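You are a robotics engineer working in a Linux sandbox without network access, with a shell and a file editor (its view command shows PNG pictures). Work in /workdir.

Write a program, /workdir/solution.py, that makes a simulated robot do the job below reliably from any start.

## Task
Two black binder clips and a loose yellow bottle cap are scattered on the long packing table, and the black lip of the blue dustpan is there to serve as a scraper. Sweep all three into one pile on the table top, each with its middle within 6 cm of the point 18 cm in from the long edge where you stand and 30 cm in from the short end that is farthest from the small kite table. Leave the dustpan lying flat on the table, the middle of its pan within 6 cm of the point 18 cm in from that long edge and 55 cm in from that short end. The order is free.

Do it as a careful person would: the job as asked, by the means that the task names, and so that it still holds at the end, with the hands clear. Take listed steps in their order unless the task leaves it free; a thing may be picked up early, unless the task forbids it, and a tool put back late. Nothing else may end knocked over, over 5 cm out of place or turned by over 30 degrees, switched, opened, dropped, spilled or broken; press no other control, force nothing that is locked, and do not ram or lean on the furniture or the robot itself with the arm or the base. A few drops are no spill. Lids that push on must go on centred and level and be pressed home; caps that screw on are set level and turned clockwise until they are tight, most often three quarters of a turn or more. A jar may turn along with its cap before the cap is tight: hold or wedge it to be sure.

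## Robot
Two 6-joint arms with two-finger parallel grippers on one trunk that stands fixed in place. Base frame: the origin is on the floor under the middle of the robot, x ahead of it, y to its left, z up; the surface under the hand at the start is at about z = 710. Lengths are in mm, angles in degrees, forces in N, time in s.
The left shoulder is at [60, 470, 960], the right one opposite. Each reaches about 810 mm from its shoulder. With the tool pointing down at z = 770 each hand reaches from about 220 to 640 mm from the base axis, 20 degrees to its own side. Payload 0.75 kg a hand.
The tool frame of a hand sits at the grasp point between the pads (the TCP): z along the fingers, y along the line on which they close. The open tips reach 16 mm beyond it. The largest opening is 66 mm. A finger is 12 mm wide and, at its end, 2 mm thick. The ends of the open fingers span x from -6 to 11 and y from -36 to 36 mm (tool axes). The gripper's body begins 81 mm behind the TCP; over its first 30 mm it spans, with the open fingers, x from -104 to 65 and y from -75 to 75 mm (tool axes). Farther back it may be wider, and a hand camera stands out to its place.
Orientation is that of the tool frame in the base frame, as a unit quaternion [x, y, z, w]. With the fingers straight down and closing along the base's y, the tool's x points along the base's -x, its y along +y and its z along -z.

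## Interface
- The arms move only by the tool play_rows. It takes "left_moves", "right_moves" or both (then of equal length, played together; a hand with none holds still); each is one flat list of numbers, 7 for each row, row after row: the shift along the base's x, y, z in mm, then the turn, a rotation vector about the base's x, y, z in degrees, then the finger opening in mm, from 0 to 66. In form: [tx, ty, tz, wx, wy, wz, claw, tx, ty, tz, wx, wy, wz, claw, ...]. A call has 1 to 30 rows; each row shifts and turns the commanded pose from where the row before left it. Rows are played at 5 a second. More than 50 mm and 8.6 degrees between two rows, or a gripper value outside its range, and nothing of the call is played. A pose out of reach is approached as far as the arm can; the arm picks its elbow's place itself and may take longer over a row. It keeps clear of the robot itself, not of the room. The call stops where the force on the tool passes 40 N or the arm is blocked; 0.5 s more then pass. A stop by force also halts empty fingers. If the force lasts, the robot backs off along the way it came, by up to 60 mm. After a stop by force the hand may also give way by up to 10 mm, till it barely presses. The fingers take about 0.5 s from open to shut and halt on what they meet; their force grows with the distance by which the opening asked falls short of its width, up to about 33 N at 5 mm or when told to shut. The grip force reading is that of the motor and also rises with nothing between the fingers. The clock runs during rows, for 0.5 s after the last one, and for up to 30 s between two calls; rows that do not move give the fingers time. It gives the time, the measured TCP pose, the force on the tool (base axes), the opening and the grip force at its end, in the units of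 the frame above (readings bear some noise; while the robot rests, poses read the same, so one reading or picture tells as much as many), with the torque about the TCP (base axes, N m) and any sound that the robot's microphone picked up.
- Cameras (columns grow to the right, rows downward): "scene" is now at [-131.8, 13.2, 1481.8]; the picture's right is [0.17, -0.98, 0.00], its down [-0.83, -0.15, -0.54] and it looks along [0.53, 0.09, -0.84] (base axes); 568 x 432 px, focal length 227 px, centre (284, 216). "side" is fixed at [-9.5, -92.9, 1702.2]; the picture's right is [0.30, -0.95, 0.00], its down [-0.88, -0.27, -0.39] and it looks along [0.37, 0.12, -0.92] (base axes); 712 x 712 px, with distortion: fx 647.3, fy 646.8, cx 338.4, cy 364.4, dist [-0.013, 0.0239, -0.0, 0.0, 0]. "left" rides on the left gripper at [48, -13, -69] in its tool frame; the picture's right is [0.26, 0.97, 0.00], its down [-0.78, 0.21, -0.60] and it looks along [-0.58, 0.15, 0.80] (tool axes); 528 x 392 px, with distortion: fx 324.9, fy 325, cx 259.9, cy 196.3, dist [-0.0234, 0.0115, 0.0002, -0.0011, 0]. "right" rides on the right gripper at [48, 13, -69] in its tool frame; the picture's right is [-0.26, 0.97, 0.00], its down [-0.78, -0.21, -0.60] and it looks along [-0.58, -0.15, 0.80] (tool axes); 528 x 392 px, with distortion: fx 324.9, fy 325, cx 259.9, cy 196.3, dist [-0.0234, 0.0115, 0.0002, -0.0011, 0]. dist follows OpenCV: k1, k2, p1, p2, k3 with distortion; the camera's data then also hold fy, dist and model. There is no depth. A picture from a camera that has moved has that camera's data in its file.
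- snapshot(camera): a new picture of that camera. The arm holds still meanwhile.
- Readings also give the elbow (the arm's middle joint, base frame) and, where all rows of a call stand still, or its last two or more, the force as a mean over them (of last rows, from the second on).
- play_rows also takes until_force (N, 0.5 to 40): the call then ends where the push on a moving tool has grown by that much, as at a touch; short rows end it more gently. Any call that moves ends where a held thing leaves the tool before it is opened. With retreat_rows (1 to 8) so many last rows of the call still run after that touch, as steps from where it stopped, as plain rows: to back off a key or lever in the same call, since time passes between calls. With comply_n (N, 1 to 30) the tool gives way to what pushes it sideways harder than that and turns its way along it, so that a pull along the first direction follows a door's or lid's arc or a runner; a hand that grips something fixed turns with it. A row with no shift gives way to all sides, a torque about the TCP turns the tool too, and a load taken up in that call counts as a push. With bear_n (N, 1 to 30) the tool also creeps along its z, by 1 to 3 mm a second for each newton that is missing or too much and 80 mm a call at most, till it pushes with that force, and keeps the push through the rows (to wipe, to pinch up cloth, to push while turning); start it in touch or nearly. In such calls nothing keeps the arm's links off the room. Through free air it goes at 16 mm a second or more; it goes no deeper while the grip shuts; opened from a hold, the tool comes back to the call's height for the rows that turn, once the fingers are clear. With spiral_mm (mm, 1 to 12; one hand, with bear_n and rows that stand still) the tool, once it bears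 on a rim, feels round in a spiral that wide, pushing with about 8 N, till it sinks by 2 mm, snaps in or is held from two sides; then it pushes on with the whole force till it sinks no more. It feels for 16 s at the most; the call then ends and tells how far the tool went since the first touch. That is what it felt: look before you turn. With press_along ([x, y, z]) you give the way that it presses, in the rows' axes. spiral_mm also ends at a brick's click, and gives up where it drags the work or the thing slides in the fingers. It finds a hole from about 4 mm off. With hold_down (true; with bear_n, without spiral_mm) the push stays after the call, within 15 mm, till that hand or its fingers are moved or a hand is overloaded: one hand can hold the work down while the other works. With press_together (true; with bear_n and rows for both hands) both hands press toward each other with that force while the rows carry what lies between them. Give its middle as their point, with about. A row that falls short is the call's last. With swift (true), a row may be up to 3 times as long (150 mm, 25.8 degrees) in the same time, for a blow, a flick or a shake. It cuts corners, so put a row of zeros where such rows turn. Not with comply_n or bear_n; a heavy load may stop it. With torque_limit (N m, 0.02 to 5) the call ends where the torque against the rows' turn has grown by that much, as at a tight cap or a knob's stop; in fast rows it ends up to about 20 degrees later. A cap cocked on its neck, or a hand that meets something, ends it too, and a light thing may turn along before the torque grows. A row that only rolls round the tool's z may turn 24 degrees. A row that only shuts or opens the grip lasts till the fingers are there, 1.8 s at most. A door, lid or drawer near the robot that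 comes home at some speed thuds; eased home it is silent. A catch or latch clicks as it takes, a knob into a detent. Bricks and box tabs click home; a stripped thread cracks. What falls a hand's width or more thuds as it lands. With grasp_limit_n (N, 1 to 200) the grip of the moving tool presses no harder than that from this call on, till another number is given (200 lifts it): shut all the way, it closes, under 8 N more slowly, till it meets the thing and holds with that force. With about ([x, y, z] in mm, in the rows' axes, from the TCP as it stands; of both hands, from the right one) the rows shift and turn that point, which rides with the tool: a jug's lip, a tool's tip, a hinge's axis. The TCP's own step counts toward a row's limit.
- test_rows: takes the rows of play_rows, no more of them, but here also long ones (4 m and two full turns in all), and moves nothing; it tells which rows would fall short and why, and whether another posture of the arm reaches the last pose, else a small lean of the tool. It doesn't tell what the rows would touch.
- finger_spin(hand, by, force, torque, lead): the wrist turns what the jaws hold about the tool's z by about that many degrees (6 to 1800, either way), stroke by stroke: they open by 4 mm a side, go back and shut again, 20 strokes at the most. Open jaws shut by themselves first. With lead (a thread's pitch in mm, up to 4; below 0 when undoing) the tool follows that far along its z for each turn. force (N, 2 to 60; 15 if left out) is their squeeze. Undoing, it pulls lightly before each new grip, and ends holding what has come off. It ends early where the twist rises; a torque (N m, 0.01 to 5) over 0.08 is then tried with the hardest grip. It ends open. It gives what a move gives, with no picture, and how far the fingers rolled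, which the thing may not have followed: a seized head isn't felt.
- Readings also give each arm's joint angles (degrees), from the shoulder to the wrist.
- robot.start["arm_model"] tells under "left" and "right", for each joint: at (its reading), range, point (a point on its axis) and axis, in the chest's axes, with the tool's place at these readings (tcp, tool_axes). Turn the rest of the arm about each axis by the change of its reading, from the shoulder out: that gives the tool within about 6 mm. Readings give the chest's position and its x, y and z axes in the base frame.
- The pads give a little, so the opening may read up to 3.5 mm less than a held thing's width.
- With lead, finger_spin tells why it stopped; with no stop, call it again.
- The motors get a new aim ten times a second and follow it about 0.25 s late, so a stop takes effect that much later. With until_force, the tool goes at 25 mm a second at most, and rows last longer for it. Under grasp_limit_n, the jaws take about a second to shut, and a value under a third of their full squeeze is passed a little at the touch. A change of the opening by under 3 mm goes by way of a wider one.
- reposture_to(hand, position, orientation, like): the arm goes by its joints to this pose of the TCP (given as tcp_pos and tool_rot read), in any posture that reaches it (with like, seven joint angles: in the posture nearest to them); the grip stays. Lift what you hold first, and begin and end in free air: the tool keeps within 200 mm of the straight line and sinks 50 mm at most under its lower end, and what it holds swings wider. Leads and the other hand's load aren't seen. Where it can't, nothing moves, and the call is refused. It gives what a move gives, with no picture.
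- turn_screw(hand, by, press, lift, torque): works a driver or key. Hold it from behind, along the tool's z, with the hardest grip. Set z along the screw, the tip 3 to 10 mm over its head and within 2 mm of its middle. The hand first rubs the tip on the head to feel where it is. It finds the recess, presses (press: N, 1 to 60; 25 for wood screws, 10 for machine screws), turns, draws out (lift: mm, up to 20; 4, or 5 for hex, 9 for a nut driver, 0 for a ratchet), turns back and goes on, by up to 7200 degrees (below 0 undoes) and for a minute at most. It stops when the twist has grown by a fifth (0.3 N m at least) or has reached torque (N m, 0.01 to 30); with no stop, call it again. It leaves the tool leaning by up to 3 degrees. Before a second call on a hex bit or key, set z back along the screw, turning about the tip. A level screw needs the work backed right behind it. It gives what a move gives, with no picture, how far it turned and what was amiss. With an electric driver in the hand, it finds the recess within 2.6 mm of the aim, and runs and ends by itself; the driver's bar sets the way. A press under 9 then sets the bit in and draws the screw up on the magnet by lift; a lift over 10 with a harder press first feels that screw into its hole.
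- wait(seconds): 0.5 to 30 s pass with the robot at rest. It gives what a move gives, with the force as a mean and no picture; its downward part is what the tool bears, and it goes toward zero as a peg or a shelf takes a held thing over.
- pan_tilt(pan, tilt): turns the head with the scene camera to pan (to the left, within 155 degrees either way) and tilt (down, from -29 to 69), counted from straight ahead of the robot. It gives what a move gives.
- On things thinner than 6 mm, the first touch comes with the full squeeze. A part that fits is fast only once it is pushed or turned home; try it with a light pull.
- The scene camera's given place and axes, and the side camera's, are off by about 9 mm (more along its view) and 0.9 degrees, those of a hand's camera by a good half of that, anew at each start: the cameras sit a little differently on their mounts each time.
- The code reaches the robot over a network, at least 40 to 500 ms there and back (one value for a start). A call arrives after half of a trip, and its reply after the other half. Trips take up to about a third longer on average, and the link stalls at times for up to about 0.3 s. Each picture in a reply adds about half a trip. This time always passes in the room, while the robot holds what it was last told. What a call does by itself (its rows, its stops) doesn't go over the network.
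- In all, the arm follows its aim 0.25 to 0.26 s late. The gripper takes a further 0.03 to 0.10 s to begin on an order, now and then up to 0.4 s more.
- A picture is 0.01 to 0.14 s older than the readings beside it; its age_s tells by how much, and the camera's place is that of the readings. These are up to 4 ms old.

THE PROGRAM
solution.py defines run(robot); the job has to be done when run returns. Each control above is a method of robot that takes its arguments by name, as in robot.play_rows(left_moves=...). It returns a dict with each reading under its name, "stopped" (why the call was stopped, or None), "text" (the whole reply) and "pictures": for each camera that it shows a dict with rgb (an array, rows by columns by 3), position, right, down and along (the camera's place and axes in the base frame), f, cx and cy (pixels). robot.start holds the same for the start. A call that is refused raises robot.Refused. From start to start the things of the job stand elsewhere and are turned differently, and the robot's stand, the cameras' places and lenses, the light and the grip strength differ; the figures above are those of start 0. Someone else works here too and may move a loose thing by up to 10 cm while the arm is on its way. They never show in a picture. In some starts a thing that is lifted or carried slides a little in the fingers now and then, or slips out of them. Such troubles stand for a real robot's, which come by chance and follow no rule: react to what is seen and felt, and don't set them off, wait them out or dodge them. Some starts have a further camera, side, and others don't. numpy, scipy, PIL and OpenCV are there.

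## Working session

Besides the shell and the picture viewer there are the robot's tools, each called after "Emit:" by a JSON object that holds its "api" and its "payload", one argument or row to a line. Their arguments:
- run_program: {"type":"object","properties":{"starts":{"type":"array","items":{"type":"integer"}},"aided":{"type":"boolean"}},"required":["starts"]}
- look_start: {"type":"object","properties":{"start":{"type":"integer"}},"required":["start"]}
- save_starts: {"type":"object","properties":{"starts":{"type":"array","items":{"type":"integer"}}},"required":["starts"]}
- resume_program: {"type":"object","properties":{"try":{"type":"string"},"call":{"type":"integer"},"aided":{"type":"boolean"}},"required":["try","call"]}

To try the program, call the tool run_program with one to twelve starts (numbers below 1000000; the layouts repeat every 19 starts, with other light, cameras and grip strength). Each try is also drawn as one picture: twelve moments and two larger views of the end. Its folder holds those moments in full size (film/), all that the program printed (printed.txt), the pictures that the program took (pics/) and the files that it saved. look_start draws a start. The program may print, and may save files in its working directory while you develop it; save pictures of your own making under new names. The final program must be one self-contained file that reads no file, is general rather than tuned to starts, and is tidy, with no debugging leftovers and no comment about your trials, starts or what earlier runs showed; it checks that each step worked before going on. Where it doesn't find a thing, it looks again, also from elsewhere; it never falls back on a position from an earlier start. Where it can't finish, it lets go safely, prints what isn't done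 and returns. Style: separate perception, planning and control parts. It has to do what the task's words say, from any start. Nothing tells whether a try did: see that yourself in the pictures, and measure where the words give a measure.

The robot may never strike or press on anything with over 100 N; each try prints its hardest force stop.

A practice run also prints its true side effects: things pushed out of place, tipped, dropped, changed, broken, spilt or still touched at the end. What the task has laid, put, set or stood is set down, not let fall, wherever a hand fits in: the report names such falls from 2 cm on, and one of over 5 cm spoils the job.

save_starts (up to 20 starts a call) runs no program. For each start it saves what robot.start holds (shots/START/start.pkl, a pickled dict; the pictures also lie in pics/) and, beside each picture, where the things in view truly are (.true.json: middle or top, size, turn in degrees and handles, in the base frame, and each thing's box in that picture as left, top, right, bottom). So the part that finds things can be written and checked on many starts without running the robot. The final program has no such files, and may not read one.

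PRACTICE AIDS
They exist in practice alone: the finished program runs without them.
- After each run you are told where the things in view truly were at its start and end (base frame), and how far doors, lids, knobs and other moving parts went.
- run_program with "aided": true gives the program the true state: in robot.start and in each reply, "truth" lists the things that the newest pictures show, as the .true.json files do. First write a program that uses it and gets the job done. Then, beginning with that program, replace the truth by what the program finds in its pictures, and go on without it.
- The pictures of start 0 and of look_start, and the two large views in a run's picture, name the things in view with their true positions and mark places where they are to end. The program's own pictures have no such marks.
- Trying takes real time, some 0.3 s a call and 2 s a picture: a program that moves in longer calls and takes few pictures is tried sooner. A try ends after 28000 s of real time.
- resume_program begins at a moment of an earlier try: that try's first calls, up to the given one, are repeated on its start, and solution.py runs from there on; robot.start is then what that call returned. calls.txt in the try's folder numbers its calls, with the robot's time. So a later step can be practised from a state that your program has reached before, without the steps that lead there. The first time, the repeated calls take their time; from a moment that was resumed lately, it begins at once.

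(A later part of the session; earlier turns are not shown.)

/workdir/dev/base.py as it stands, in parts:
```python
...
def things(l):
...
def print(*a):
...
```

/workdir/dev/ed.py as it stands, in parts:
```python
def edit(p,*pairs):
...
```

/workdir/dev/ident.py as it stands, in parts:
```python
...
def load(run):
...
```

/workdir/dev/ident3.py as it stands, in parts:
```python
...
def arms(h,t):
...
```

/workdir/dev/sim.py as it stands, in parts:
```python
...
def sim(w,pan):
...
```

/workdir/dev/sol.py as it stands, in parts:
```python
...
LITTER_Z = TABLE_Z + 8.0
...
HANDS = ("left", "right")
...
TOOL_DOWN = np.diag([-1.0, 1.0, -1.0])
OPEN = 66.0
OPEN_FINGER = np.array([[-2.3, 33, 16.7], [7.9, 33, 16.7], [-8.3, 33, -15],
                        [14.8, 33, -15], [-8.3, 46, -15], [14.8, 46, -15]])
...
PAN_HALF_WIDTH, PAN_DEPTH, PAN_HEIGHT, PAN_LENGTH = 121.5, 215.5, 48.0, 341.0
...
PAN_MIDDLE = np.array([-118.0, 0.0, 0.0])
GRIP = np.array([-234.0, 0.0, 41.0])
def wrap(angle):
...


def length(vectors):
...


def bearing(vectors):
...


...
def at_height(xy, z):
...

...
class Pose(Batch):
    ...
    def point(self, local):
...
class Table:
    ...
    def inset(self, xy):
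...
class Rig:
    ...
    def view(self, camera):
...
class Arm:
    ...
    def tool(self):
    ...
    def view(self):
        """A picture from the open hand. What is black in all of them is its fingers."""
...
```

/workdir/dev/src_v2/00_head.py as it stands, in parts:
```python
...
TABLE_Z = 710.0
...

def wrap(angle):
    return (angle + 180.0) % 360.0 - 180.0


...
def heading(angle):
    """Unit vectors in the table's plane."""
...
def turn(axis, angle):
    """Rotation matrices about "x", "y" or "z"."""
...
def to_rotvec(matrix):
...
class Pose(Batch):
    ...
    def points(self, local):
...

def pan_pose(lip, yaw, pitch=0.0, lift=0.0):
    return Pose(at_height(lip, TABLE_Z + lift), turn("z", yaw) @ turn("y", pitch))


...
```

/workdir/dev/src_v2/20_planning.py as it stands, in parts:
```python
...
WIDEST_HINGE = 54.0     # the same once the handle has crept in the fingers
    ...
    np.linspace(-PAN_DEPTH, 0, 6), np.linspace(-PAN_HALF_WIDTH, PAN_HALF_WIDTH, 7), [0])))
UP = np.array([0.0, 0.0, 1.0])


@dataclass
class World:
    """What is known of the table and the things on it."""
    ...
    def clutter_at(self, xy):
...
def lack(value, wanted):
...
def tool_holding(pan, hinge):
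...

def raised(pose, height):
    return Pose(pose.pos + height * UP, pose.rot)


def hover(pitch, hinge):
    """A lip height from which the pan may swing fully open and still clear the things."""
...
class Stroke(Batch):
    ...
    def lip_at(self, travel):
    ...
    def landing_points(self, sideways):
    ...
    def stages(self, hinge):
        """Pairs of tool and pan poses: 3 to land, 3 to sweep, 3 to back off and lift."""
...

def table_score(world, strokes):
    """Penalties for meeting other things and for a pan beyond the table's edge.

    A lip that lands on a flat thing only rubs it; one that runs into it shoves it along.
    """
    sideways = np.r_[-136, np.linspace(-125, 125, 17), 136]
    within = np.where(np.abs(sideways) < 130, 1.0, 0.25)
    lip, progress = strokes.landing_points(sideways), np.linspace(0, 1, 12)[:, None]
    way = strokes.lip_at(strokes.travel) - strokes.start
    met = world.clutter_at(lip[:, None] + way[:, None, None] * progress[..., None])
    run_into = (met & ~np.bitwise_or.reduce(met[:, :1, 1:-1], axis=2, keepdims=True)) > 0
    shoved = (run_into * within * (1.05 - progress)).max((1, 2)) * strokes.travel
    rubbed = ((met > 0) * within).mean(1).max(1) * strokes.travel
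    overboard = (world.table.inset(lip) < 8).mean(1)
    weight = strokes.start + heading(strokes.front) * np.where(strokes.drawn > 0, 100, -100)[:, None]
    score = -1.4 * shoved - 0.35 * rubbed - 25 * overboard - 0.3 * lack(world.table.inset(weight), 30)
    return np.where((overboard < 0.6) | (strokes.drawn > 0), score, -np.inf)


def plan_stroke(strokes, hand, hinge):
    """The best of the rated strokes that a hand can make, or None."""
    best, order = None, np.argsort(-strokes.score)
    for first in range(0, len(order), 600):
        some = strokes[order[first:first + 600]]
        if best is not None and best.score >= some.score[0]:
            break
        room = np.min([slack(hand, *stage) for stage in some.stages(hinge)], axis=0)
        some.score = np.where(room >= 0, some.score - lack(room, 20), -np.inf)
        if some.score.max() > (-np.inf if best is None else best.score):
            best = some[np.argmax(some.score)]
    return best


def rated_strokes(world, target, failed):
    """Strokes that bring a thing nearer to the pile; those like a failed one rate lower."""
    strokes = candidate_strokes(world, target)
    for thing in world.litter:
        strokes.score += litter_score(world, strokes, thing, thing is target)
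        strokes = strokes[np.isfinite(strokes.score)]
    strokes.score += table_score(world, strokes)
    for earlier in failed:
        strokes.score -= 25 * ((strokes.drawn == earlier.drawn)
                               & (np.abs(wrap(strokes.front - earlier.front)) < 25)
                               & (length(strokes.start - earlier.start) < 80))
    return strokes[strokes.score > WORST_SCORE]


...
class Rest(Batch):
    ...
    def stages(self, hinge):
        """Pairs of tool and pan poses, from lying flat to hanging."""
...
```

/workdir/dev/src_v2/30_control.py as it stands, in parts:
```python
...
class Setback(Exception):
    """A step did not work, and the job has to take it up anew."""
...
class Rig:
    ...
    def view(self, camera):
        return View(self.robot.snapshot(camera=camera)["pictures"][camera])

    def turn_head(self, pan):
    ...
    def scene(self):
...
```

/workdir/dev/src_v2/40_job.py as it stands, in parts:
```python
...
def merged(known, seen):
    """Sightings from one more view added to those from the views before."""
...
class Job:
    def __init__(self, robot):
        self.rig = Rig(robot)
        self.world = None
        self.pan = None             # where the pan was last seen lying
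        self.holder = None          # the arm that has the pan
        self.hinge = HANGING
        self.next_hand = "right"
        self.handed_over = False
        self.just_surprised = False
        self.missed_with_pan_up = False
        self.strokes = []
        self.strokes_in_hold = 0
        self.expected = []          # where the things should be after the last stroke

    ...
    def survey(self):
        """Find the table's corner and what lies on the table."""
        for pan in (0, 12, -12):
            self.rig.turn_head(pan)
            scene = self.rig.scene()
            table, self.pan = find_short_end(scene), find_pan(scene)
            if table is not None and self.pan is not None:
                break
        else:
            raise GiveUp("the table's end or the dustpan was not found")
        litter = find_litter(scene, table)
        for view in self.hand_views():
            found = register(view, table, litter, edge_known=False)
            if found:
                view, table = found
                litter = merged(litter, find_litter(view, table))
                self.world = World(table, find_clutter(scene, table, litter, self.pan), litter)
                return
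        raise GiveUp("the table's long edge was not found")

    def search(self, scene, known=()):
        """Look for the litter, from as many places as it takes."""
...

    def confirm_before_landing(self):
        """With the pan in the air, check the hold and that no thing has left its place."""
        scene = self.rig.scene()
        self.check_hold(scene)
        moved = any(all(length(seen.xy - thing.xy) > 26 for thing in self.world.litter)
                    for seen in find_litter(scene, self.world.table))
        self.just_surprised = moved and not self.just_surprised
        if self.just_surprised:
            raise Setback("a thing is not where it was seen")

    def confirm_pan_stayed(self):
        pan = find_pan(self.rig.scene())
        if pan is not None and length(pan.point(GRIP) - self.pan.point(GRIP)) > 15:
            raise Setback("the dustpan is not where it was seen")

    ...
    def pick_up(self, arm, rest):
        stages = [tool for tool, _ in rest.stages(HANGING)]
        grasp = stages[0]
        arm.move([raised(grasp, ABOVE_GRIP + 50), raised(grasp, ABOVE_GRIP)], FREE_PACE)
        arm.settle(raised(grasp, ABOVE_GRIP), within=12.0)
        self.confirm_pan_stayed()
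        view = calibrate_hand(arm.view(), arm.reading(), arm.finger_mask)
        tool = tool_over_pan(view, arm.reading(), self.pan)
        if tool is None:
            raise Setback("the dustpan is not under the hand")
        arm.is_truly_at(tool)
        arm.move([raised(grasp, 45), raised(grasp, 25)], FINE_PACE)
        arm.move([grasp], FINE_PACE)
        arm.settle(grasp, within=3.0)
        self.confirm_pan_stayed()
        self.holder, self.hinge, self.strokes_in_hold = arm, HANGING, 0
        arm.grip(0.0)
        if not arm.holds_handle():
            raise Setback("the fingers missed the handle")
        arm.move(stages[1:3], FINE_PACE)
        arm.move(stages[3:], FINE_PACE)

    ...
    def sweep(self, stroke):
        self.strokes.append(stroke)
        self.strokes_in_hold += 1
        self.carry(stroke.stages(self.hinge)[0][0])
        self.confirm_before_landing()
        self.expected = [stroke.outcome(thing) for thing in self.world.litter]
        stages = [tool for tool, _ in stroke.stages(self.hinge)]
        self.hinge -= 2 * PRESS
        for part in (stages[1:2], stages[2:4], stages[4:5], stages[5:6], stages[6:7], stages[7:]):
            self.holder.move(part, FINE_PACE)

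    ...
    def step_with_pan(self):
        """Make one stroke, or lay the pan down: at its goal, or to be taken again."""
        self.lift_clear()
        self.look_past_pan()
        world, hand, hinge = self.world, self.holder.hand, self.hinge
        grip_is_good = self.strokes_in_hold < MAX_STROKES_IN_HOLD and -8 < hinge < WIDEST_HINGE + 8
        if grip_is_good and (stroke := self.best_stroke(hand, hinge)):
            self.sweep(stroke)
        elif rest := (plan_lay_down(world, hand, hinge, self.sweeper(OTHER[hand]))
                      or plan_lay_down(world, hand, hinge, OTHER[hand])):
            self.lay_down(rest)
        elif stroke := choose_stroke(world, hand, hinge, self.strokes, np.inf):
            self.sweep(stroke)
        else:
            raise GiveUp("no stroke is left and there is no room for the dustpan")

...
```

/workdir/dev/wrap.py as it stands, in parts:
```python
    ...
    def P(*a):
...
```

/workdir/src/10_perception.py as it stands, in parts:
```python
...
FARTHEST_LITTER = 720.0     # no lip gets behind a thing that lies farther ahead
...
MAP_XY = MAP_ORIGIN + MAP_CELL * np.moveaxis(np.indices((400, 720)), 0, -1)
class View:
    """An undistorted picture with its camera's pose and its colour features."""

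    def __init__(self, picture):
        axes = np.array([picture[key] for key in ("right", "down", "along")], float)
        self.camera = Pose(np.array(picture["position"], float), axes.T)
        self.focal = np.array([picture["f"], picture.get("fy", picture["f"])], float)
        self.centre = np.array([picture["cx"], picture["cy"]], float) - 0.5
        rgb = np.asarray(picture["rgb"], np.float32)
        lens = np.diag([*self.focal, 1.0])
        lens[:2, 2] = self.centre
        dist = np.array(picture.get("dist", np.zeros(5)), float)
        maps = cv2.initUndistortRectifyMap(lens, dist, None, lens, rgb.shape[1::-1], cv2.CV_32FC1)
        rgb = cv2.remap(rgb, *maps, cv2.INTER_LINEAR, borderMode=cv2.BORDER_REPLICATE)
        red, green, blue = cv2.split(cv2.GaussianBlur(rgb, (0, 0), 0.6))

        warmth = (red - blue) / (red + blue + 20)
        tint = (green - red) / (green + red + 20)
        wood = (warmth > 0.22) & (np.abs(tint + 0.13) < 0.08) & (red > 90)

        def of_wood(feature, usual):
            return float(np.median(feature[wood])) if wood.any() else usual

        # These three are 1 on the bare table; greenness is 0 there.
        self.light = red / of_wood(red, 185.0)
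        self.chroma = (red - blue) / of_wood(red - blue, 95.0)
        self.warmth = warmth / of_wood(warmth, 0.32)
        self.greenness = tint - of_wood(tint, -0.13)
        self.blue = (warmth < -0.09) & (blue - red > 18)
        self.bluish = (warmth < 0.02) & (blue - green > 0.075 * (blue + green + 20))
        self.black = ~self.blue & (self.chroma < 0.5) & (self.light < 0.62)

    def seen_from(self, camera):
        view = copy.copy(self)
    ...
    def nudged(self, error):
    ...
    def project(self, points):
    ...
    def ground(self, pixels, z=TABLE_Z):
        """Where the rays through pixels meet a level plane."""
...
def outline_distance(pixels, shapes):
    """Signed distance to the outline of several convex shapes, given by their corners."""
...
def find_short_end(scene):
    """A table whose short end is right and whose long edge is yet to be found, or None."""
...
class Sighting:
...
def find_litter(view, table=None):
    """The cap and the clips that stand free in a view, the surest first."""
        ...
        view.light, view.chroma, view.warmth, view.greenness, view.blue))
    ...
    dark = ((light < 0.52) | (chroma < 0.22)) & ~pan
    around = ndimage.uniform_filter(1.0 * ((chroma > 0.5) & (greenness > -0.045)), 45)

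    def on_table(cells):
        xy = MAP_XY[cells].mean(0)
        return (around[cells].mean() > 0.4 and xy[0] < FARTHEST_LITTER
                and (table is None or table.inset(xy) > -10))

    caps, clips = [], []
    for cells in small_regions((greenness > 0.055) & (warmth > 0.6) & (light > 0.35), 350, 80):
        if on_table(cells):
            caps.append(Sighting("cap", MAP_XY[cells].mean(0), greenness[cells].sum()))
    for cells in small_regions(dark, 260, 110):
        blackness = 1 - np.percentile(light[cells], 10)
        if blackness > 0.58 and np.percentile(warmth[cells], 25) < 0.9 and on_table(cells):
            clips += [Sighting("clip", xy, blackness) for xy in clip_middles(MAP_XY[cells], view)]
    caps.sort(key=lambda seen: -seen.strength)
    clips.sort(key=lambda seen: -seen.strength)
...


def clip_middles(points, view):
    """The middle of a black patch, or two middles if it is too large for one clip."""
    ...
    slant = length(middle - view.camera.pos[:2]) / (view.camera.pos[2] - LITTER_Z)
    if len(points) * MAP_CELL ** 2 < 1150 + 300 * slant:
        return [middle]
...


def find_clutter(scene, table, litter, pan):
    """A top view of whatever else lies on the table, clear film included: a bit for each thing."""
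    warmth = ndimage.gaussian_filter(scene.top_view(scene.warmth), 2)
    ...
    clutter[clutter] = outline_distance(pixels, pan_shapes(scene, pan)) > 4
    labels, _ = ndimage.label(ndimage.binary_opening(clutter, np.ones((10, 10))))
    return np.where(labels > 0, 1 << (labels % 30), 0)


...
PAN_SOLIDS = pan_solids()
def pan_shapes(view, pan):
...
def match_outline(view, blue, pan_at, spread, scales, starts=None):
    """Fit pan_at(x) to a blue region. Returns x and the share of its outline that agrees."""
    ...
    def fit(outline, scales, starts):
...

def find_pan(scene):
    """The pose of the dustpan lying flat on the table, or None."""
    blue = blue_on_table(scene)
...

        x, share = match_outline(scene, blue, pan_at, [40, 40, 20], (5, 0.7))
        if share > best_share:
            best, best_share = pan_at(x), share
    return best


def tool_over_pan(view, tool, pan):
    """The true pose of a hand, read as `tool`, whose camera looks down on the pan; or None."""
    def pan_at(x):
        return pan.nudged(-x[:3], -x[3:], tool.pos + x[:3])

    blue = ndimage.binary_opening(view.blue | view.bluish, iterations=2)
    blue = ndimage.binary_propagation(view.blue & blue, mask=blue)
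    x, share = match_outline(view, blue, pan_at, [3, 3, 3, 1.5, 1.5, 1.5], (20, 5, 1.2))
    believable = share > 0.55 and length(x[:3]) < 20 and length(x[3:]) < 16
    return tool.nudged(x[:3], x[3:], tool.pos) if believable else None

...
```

View /workdir/pics/a.png

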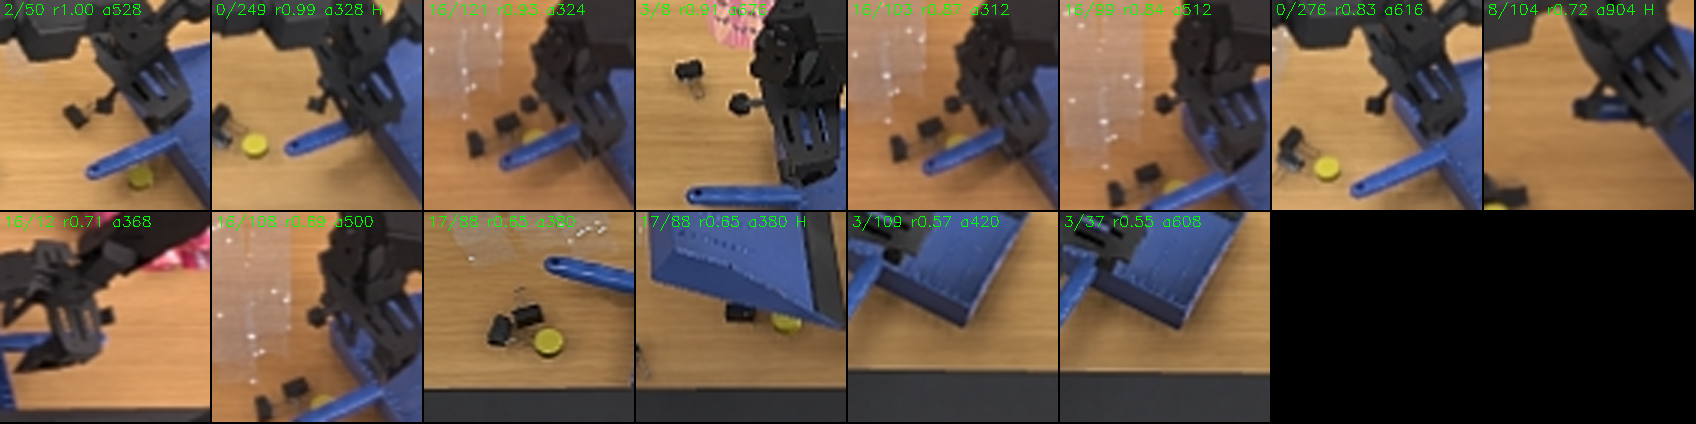

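```bash
cd /workdir/dev && cat > t4.py <<'E'
from sol import *
import pickle
np.set_printoptions(suppress=True,precision=1,linewidth=200)
R=np.load('feat.npy'); F=R[(R[:,0]==0)&(R[:,8]>.6)&(R[:,12]>.8)&(R[:,10]<.36)&(R[:,5]>260)]
S=pickle.load(open('set.pkl','rb')); A=[];B=[]
for f in F:
    for e in S:
        if e['s']==f[1] and e['i']==f[2]:
            L=pickle.load(open('../runs/'+e['run']+'/log.pkl','rb')); l=[x[2] for x in L[:e['i']] if x[0]=='play_rows'][-1]
            h=min(HANDS,key=lambda h:l[h+'_tcp_pos'][2]); t=Pose(np.array(l[h+'_tcp_pos']),Rotation.from_quat(l[h+'_tool_rot']).as_matrix())
            o=(e['cam'][0]-t.pos)@t.rot; d=(at_height(f[3:5],718.)-e['cam'][0])@t.rot; d/=length(d); P=np.eye(3)-np.outer(d,d); A.append(P); B.append(P@o)
x=np.linalg.lstsq(np.vstack(A),np.hstack(B),rcond=None)[0]; print(x,[round(length(a@x-b)) for a,b in zip(A,B)])
E
python t4.py
python - <<'E'
from ed import edit
edit('src/10_perception.py',
'''        self.black = ~self.blue & (self.chroma < 0.5) & (self.light < 0.62)
''','''        self.black = ~self.blue & (self.chroma < 0.5) & (self.light < 0.62)
        self.knobs = [tool.point(GRIPPER_KNOB) for tool in tools]
''',
'def __init__(self, picture):','def __init__(self, picture, tools=()):',
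'''    around = ndimage.uniform_filter(1.0 * ((chroma > 0.5) & (greenness > -0.045)), 45)

    def on_table(cells):
        xy = MAP_XY[cells].mean(0)
        return (around[cells].mean() > 0.4 and xy[0] < FARTHEST_LITTER
                and (table is None or table.inset(xy) > -10))
''','''    wood = (chroma > 0.5) & (greenness > -0.045)

    def bareness(cells):
        """The share of bare table around a region; 0 where no litter can be."""
        xy = MAP_XY[cells].mean(0)
        if (xy[0] > FARTHEST_LITTER or (table is not None and table.inset(xy) < -10)
                or any(length(view.ground(view.project(knob), LITTER_Z) - xy) < 35
                       for knob in view.knobs)):
            return 0.0
        region = np.zeros_like(wood)
        region[cells] = True
        region = ndimage.binary_dilation(region, iterations=4)
        return wood[ndimage.binary_dilation(region, iterations=4) & ~region].mean()
''',
'''        if on_table(cells):
''','''        if bareness(cells) > 0.4:
''',
'''        if blackness > 0.58 and np.percentile(warmth[cells], 25) < 0.9 and on_table(cells):
            clips += [Sighting("clip", xy, blackness) for xy in clip_middles(MAP_XY[cells], view)]
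''','''        if blackness > 0.6 and np.percentile(chroma[cells], 25) < 0.36 and bareness(cells) > 0.62:
            clips += [Sighting("clip", xy, blackness + bareness(cells))
                      for xy in clip_middles(MAP_XY[cells], view)]
''','1150 + 300 * slant','920 + 300 * slant',
'''        x, share = match_outline(scene, blue, pan_at, [40, 40, 20], (5, 0.7))
        if share > best_share:
            best, best_share = pan_at(x), share
    return best
''','''        x, share = match_outline(scene, blue, pan_at, [40, 40, 20], (5, 0.7))
        share -= 3 * pan_mismatch(scene, pan_at(x))
        if share > best_share:
            best, best_share = pan_at(x), share
    return best and propped_up(scene, blue, best)


def propped_up(scene, blue, flat):
    """The pan's pose if something lies under it, else the flat one."""
    def pan_at(x):
        return flat.nudged(x[:3], x[3:], flat.point(PAN_MIDDLE))

    x, _ = match_outline(scene, blue, pan_at, [15, 15, 10, 3, 3, 3], (2, 0.7))
    if DEBUG: print(x.round(1))
    return pan_at(x) if x[2] > 12 else flat
''',
'''def find_pan(scene):
    """The pose of the dustpan lying flat on the table, or None."""''',
'''def pan_mismatch(view, pan):
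    """The pixels that speak against a pose, as a share of the pan's: wood within it, blue beside it.

    An arm in front of the pan is neither.
    """
    shapes = pan_shapes(view, pan)
    corners = np.vstack(shapes)
    pixels = np.argwhere(np.ones_like(view.blue))[:, ::-1]
    pixels = pixels[np.all((pixels > corners.min(0) - 15) & (pixels < corners.max(0) + 15), axis=1)]
    distance = outline_distance(pixels, shapes)
    wood, blue = (mask[pixels[:, 1], pixels[:, 0]] for mask in (view.warmth > 0.7, view.blue))
    against = (wood & (distance < -1.5)) | (blue & (distance > 1.5) & (distance < 15))
    return against.sum() / max((distance < 0).sum(), 1)


def find_pan(scene):
    """The pose of the dustpan lying on the table, or None."""''')
edit('src/00_head.py','OPEN = 66.0\n','GRIPPER_KNOB = np.array([-90.0, 0.0, -85.0])     # black, and of a clip\'s size\nOPEN = 66.0\n')
E
./build.sh dev; cat > t5.py <<'E'
import sol; sol.DEBUG=1
from sol import *
import pickle
np.set_printoptions(suppress=True,precision=1,linewidth=200)
S=pickle.load(open('set.pkl','rb')); last=None; M=[]
for e in S:
    if e['held']: continue
    v=View(e['p']).seen_from(Pose(*e['cam'])); t=[t for t in e['truth'] if t['name']=='dustpan'][0]
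    if e['tcp'] is None or min(e['tcp'][0][2],e['tcp'][1][2])>1000:
        if last and last[0]==e['run'] and length(np.array(last[2])-t['centre'])<2: continue
        print(e['run'],e['i'],end=' '); p=find_pan(v); last=(e['run'],p,t['centre']); err=p.point([-171.5,0,32])-t['centre']
        if length(err)>7 or t['tilt']>1: print('   err',err,wrap(p.yaw-t['yaw']),t['tilt'])
    elif last and last[0]==e['run']: M.append((round(pan_mismatch(v,last[1]),4),e['run'],e['i'],round(length(np.array(last[2])-t['centre']))))
print(*sorted(M)[::-1][:10],len(M),sep='\n')
E
python t5.py
```

```text
[ 52.7  -4.3 -90.4] [18, 19, 4, 9, 12, 13, 7]
011_start0 39 [ 1.8 -0.5 -1.8  0.6 -1.4  0.4]
011_start0 256 [-2.7  0.6  4.9  2.6 -0.4  1.2]
011_start0 274 [-2.1  0.1  3.9  2.7 -0.3  1.2]
011_start0 305 [-1.9  0.3  3.6  2.4 -0.4  1.1]
011_start2 4 [ 6.6 -2.5 -6.6  1.   1.3 -0.4]
011_start2 48 [ 0.5 -0.4 -0.2  2.8  0.2  1.1]
011_start2 92 [ 0.3 -0.  -0.2  2.6  0.1  1.1]
012_start0 24 [ 0.9 -0.5 -1.   1.1 -1.1  0.6]
012_start0 77 [-2.   0.3  3.8  2.6 -0.5  1.2]
012_start17 48 [-1.  -0.7 -0.6  1.5 -1.3  0.3]
012_start17 88 [-0.5  0.2  0.4  0.3 -0.2  0.1]
012_start2 4 [ 7.3 -2.7 -7.2  1.3  1.4 -0.3]
012_start2 46 [ 1.3 -0.9 -1.2  3.1  0.1  1.3]
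012_start2 76 [ 1.3 -0.4 -1.6  2.7  0.1  1.1]
012_start7 36 [ 2.5 -1.5 -4.5  0.9 -1.   0.3]
012_start7 53 [-3.5  0.3  6.3  1.6  2.5  1.4]
   err [ 3.8  1.4 -8. ] -0.9271185606788777 4
012_start7 116 [-9.1 -3.3 14.9 -2.1  1.8 -0.5]
   err [-7.8  2.  13.3] -1.2057777277257173 0
013_start1 16 [ 1.3 -1.3 -1.4  1.4 -1.   0.8]
013_start10 19 [-3.2 -1.1  0.6  2.5 -1.9  0.8]
013_start10 32 [-1.5 -1.4 -1.   2.4 -2.   1. ]
013_start10 63 [-15.6  -2.3  12.    0.9  -5.9   4.2]
   err [ 15.8   0.7 -10. ] -4.046725056023121 5
013_start10 178 [ 4.4 -2.9 -6.   1.6 -0.8  0.6]
013_start12 10 [ 5.  -3.5 -7.6  0.6 -1.2  0.8]
013_start12 38 [-11.2   2.3  16.8   2.7   2.1   1. ]
   err [-14.4  -1.   19.7] 0.34572403362665227 0
013_start12 114 [-2.3  0.3  4.9  3.2 -0.3  1.4]
013_start16 25 [ 4.3 -2.  -6.6  1.1 -0.9  0.4]
013_start16 96 [ 0.9 -0.7 -0.5  3.4 -0.4  1.4]
013_start17 40 [-0.8 -0.4 -0.5  0.8 -1.2  0.1]
013_start17 127 [-0.2 -0.   0.8  0.   0.4  0.1]
013_start3 35 [-7.8  1.6 11.4  1.8  1.6  0.7]
013_start3 334 [ 1.8 -0.9 -2.3  1.8 -0.8  0.7]
013_start4 13 [-2.3  0.9  2.6  0.7 -0.7  0.4]
013_start4 42 [ 2.5 -1.6 -3.9  2.1 -1.6  1. ]
013_start4 82 [ 4.9 -2.9 -7.   1.8 -0.5  0.7]
013_start6 4 [-0.5  0.2  0.6 -0.8  1.8 -0.5]
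013_start6 25 [-4.6  0.6  4.3  2.   1.   0.5]
013_start6 80 [ 0.9  0.8 -2.2  2.4 -0.4  1. ]
013_start8 58 [-4.1  1.1  4.2  2.6 -0.5  1.2]
013_start8 111 [-4.6  1.3  4.8  2.7 -0.5  1.2]
013_start9 35 [ 1.5 -1.4 -1.7  2.  -0.9  1. ]
013_start9 90 [-2.6  0.4  4.5  2.7 -0.   1.2]
survey 95 [-2.1  1.   2.9 -0.8  1.4 -0.6]
survey 96 [-1.1  0.7  2.3  1.3 -1.2  0.8]
survey 97 [ 5.9 -2.  -5.6  1.1  1.3 -0.3]
survey 98 [ 0.7 -1.6 -2.   1.  -0.7  0.3]
survey 99 [-2.1  1.5  3.3 -0.2  0.5 -0.3]
survey 100 [ 4.8 -2.5 -6.7  0.1 -1.2  0.4]
survey 101 [-0.6  0.3  0.9 -0.6  1.4 -0.4]
survey 102 [-0.1 -1.8 -2.1  1.6 -1.4  0.4]
survey 103 [-0.5  0.1  0.3 -0.4  1.6 -0.6]
survey 104 [ 4.5 -2.3 -5.2  0.7  0.2  0.1]
survey 105 [-0.4 -1.1 -1.8  1.4 -1.5  0.3]
survey 106 [ 5.6 -3.5 -7.3  0.3 -1.4  0.6]
survey 107 [ 4.5 -2.3 -4.8  0.6  0.7 -0.2]
survey 108 [ 7.  -3.3 -8.4  0.5  0.3 -0.1]
survey 109 [ 0.  -0.5 -1.  -0.7  1.5 -0.7]
survey 110 [-3.4  1.1  4.2 -0.5  1.4 -0.4]
survey 111 [ 8.5 -4.8 -9.6  0.7  0.9 -0.5]
survey 112 [  8.7  -4.9 -10.7   0.5   0.2  -0.3]
survey 113 [-3.8  1.5  4.2  0.3 -0.4  0.3]
(np.float64(0.0045), '013_start10', 140, 0)
(np.float64(0.0043), '013_start10', 79, 0)
(np.float64(0.0003), '013_start9', 37, 0)
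(np.float64(0.0003), '011_start2', 50, 0)
(np.float64(0.0002), '013_start8', 60, 0)
(np.float64(0.0002), '013_start10', 25, 0)
(np.float64(0.0002), '012_start7', 56, 0)
(np.float64(0.0), '013_start9', 42, 0)
(np.float64(0.0), '013_start8', 64, 0)
(np.float64(0.0), '013_start6', 31, 0)
47
```

```bash
cd /workdir/dev && python - <<'E'
from ed import edit
edit('src/00_head.py',"GRIPPER_KNOB = np.array([-90.0, 0.0, -85.0])     # black, and of a clip's size\n","HAND_CAMERA = np.array([55.0, 0.0, -82.0])      # black, and of a clip's size\n")
edit('src/10_perception.py','self.knobs = [tool.point(GRIPPER_KNOB) for tool in tools]','self.decoys = [tool.point(HAND_CAMERA) for tool in tools]',
'''length(view.ground(view.project(knob), LITTER_Z) - xy) < 35
                       for knob in view.knobs)''','''length(view.ground(view.project(decoy), LITTER_Z) - xy) < 42
                       for decoy in view.decoys)''',
'''    return best and propped_up(scene, blue, best)
''','''    if best is not None and pan_mismatch(scene, best) > 0.002:
        return propped_up(scene, blue, best)
    return best
''',
'''    """The pan's pose if something lies under it, else the flat one."""
    def pan_at(x):
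        return flat.nudged(x[:3], x[3:], flat.point(PAN_MIDDLE))

    x, _ = match_outline(scene, blue, pan_at, [15, 15, 10, 3, 3, 3], (2, 0.7))
    if DEBUG: print(x.round(1))
    return pan_at(x) if x[2] > 12 else flat
''','''    """The pose of a pan that has come to lie on a thing, from its best flat pose."""
    def pan_at(x):
        pan = flat.nudged(at_height(x[:2], 0.0), x[2:], flat.point(PAN_MIDDLE))
        return raised(pan, TABLE_Z - pan.points(PAN_SOLIDS[0])[:, 2].min())

    starts = [[0, 0, *(4 * heading(angle)), 0] for angle in range(0, 360, 45)]
    fits = [match_outline(scene, blue, pan_at, [15, 15, 3, 3, 3], (2, 0.7), [x]) for x in starts]
    return pan_at(max(fits, key=lambda fit: fit[1])[0])
''')
edit('src/20_planning.py','''def raised(pose, height):
    return Pose(pose.pos + height * UP, pose.rot)


''','','UP = np.array([0.0, 0.0, 1.0])\n','')
edit('src/00_head.py','def pan_pose(','''def raised(pose, height):
    return Pose(pose.pos + height * UP, pose.rot)


def pan_pose(''','\n\ndef wrap(angle)','\nUP = np.array([0.0, 0.0, 1.0])\n\n\ndef wrap(angle)')
edit('dev/t5.py',"print(e['run'],e['i'],end=' '); ","","if length(err)>7 or t['tilt']>1: print('   err',","if length(err)>8 or t['tilt']>1 or p.rot[2,2]<1 or pan_mismatch(v,p)>.0005: print(e['run'],e['i'],to_rotvec(p.rot@turn('z',-p.yaw)),'%.4f'%pan_mismatch(v,p),np.array([pan_mismatch(v,p.nudged(np.array(d),[0,0,0],p.pos)) for d in ([10,0,0],[0,10,0],[20,0,0],[0,20,0])])*1000,'grip',p.point([-290,0,49])-t['handles'][0],'   err',")
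E
./build.sh dev; python t5.py
```

```text
012_start7 53 [0. 0. 0.] 0.0002 [ 2.1 12.7 94.5 56.2] grip [ 3.9  1.7 -8. ]    err [ 3.8  1.4 -8. ] -0.9271185606788777 4
013_start10 63 [ 0.9 -5.4  0.1] 0.0000 [ 7.5 12.6 82.2 84.7] grip [-0.6 -4.2  0.3]    err [-1.4 -4.6  0.6] -0.15201851302120417 5
(np.float64(0.0003), '013_start9', 37, 0)
(np.float64(0.0003), '011_start2', 50, 0)
(np.float64(0.0002), '013_start8', 60, 0)
(np.float64(0.0002), '013_start10', 25, 0)
(np.float64(0.0002), '012_start7', 56, 0)
(np.float64(0.0), '013_start9', 42, 0)
(np.float64(0.0), '013_start8', 64, 0)
(np.float64(0.0), '013_start6', 31, 0)
(np.float64(0.0), '013_start6', 27, 0)
(np.float64(0.0), '013_start6', 12, 0)
47
```

```bash
cd /workdir/dev && python - <<'E'
from ed import edit
edit('src/10_perception.py',
'"""A top view of whatever else lies on the table, clear film included: a bit for each thing."""','"""A top view that numbers whatever else lies on the table, clear film included."""',
'''    labels, _ = ndimage.label(ndimage.binary_opening(clutter, np.ones((10, 10))))
    return np.where(labels > 0, 1 << (labels % 30), 0)
''','''    return ndimage.label(ndimage.binary_opening(clutter, np.ones((10, 10))))[0]
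''')
s=open('../src/20_planning.py').read(); a=s.index('def table_score'); b=s.index('def plan_stroke')
edit('src/20_planning.py',s[a:b],'''def clutter_score(world, strokes):
    """Penalties for how far strokes may shift the middles of other things.

    A lip that runs into a flat thing shoves it along; one that lands on it takes it
    half as far. Pushed across its end, a long thing turns more than it shifts.
    """
    sideways = np.r_[-140, np.linspace(-125, 125, 17), 140]
    within = np.where(np.abs(sideways) < 130, 1.0, 0.35)
    progress = np.linspace(0, 1, 12)
    way = (strokes.lip_at(strokes.travel) - strokes.start)[:, None] * progress[:, None]
    met = world.clutter_at(strokes.landing_points(sideways)[:, None] + way[:, :, None])
    score = np.zeros(len(met))
    for number in np.flatnonzero(np.bincount(met.ravel())[1:]) + 1:
        touch = ((met == number) * within).max(2)
        share = np.where(touch[:, 0] == 1, touch.mean(1) / 2, (touch * (1.05 - progress)).max(1))
        points = MAP_XY[world.clutter == number]
        lengthwise = bearing(points.mean(0) - points[np.argmin(length(points - world.pile))])
        shift = share * strokes.travel * length(heading(strokes.course - lengthwise) * [1.0, 0.4])
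        score -= 2 * shift + 0.04 * shift ** 2
    return score


def edge_score(world, strokes):
    """Penalties for a pan that lands beyond the table's edge."""
    lip = strokes.landing_points(np.linspace(-PAN_HALF_WIDTH, PAN_HALF_WIDTH, 17))
    overboard = (world.table.inset(lip) < 8).mean(1)
    weight = strokes.start + heading(strokes.front) * np.where(strokes.drawn > 0, 100, -100)[:, None]
    score = -25 * overboard - 0.3 * lack(world.table.inset(weight), 30)
    return np.where((overboard < 0.6) | (strokes.drawn > 0), score, -np.inf)


''','strokes.score += table_score(world, strokes)','strokes.score += clutter_score(world, strokes) + edge_score(world, strokes)')
edit('src/30_control.py','''        return View(self.robot.snapshot(camera=camera)["pictures"][camera])
''','''        tools = [arm.tool for arm in self.arms.values() if arm.hand != camera]
        return View(self.robot.snapshot(camera=camera)["pictures"][camera], tools)
''')
edit('src/40_job.py','''        pan = find_pan(self.rig.scene())
        if pan is not None and length(pan.point(GRIP) - self.pan.point(GRIP)) > 15:
''','''        if pan_mismatch(self.rig.scene(), self.pan) > pan_mismatch(self.clear_view, self.pan) + 0.01:
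''',
'''        scene = self.rig.scene()
        self.pan = find_pan(scene)
        self.world.litter = self.search(scene)
        self.expected = [thing.xy for thing in self.world.litter]
        if self.pan is None:
            raise Setback("the dustpan is not seen lying on the table")
''','''        world, scene = self.world, self.rig.scene()
        self.clear_view, self.pan = scene, find_pan(scene)
        world.litter = self.search(scene)
        self.expected = [thing.xy for thing in world.litter]
        if self.pan is None:
            raise Setback("the dustpan is not seen lying on the table")
        world.clutter = find_clutter(scene, world.table, world.litter, self.pan)
''',
'''                view, table = found
                litter = merged(litter, find_litter(view, table))
                self.world = World(table, find_clutter(scene, table, litter, self.pan), litter)
''','''                self.world = World(found[1], np.zeros(MAP_XY.shape[:2], int), litter)
''',
'''        """Find the table's corner and what lies on the table."""''','''        """Find the table's corner, with the head turned so that it sees the pan as well."""''',
'''            table, self.pan = find_short_end(scene), find_pan(scene)
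            if table is not None and self.pan is not None:
''','''            if (table := find_short_end(scene)) and find_pan(scene):
''',
'''        self.pan = None             # where the pan was last seen lying
''','''        self.clear_view = None      # the last look at the table with both hands away
        self.pan = None             # where the pan lay in it
''',
'''        grasp = stages[0]
''','''        grasp = tool_holding(self.pan, rest.lean)
''',
'''        self.confirm_before_landing()
        self.expected =''','''        self.confirm_before_landing()
        if not self.hold_is_sound():
            raise Setback("the dustpan has slid in the fingers")
        self.strokes.append(stroke)
        self.expected =''',
'''        self.strokes.append(stroke)
        self.strokes_in_hold += 1
''','''        self.strokes_in_hold += 1
''',
'''    def confirm_before_landing(self):''','''    def hold_is_sound(self):
        return -8 < self.hinge < WIDEST_HINGE + 3

    def confirm_before_landing(self):''',
'and -8 < hinge < WIDEST_HINGE + 8','and self.hold_is_sound()')
edit('dev/sim.py','table_score','clutter_score')
E
./build.sh dev; python tl.py; rm worlds.pkl; python sim.py
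```

```text
hits 1033 false 0 miss 21
0 True 3.2s R(l8 s0) push02:60k11/p39/sc123/T0 v0 lay[0. 0.] y-60 l8 s0 L(l16 s0) v0 drag1:-77/p39/sc180/T0 v0 drag2:160/p31/sc132/T0 v0 lay[0. 0.] y-60 l16 s0
1 True 2.6s R(l8 s0) push02:136/p55/sc157/T0 drag0:46k-21/p55/sc103/T0 v0 lay[64. 64.] y-45 l8 s0 L(l24 s0) v0 hub drag1:-11/p39/sc200/T0 v0 hub lay[0. 0.] y-75 l24 s0
2 True 3.1s R(l8 s35) drag2:143k11/p39/sc160/T0 v0 push0:60/p55/sc124/T0 v0 lay[ 0. 32.] y-60 l8 s0 L(l24 s0) v0 drag1:-59k-11/p55/sc112/T0 v0 hub lay[ 0. 24.] y-60 l24 s0
3 True 3.1s R(l8 s0) push02:118/p31/sc185/T0 lay[ 32. -32.] y-75 l0 s0 L(l24 s0) drag0:36/p39/sc164/T0 v0 drag1:-101k11/p39/sc161/T0 v0 lay[0. 0.] y-60 l16 s0
4 True 2.9s R(l0 s70) push02:123k11/p47/sc183/T0 hub lay[0. 0.] y-90 l8 s0 L(l24 s0) drag0:57/p31/sc142/T0 v0 push1:-122k-21/p47/sc73/T70 lay[0. 0.] y-75 l24 s35
5 True 3.3s R(l8 s0) lay[0. 0.] y-90 l-15 s0 L(l24 s0) v1 drag1:-70/p47/sc183/T0 v0 drag0:53/p39/sc153/T0 v0 drag2:-175k21/p39/sc28/T99 v0 lay[0. 0.] y-60 l16 s0
6 True 2.8s R(l8 s0) lay[  0. -96.] y-60 l8 s0 L(l16 s0) v0 drag2:130k-21/p31/sc190/T0 v0 drag1:-56/p39/sc154/T0 v0 drag0:53/p39/sc153/T0 v0 lay[0. 0.] y-60 l8 s0
7 True 3.1s R(l8 s35) drag2:158k21/p39/sc109/T0 v0 lay[0. 0.] y-90 l8 s0 L(l24 s0) drag0:53/p31/sc137/T0 v0 push1:-125/p47/sc-11/T11 push1:-96k-21/p47/sc114/T0 lay[0. 0.] y-75 l24 s35
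8 True 3.2s R(l8 s0) push0:60k11/p47/sc122/T0 v0 drag2:141k21/p39/sc113/T0 v0 lay[0. 0.] y-60 l8 s0 L(l24 s0) drag1:-74/p55/sc237/T13 v0 hub lay[0. 0.] y-60 l24 s0
9 True 3.0s R(l8 s0) push02:124/p47/sc169/T0 hub lay[0. 0.] y-75 l8 s0 L(l24 s0) hub drag1:-37k21/p47/sc285/T0 v0 drag0:42/p39/sc157/T0 v0 lay[0. 0.] y-60 l24 s0
10 True 3.1s R(l8 s35) push02:134/p47/sc133/T0 lay[0. 0.] y-90 l8 s0 L(l24 s0) drag0:58/p31/sc144/T0 v0 push1:-107k-11/p47/sc107/T0 lay[0. 0.] y-75 l24 s35
11 True 3.1s R(l8 s0) drag2:149k21/p31/sc128/T0 v0 push02:60k11/p47/sc123/T0 v0 lay[0. 0.] y-60 l8 s0 L(l24 s0) drag1:-101k11/p47/sc176/T0 v0 lay[0. 0.] y-60 l24 s0
12 True 3.8s R(l8 s35) push2:117k-11/p31/sc41/T16 lay[ 32. -32.] y-75 l0 s0 L(l24 s0) v0 drag1:-91/p39/sc155/T0 v0 drag0:53/p39/sc153/T0 v0 drag2:128/p39/sc133/T3 v0 lay[0. 0.] y-60 l16 s0
13 True 2.8s R(l8 s35) lay[  0. -32.] y-90 l0 s0 L(l24 s0) v0 drag1:-71/p47/sc199/T0 v0 hub drag2:132k-21/p31/sc159/T0 v0 drag0:53/p39/sc153/T0 v0 lay[0. 0.] y-60 l16 s0
14 True 3.1s R(l0 s0) drag2:133k21/p31/sc162/T0 v0 push0:60/p55/sc124/T0 v0 lay[ 0. 32.] y-60 l8 s0 L(l24 s0) v0 drag1:-64/p55/sc190/T27 v0 hub lay[ 0. 24.] y-60 l24 s0
15 True 2.9s R(l8 s0) lay[ -0. -32.] y-30 l8 s0 L(l24 s0) v0 drag1:-24k21/p47/sc197/T0 v0 drag0:53/p39/sc153/T0 v0 drag2:145/p39/sc146/T0 v0 lay[0. 0.] y-60 l16 s0
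16 True 3.5s R(l8 s35) lay[0. 0.] y-90 l8 s0 L(l24 s0) v0 drag0:53/p31/sc137/T0 v0 drag1:-66k11/p55/sc110/T90 v0 push2:-121/p47/sc-19/T39 drag2:162k11/p31/sc102/T0 v0 lay[0. 0.] y-75 l24 s35
17 True 3.2s R(l8 s35) push2:127k-21/p31/sc141/T0 lay[ 32. -32.] y-90 l8 s35 L(l24 s35) drag0:46/p39/sc209/T0 v0 push1:-169/p47/sc-3/T0 drag1:-84k21/p47/sc7/T128 v0 lay[ 0. -0.] y-105 l24 s70
18 True 2.6s R(l0 s0) hub lay[  0. -32.] y-90 l0 s0 L(l24 s0) v0 drag1:-39k21/p47/sc156/T0 v0 drag0:53/p39/sc153/T0 v0 drag2:136/p31/sc154/T0 v0 lay[0. 0.] y-60 l16 s0
```

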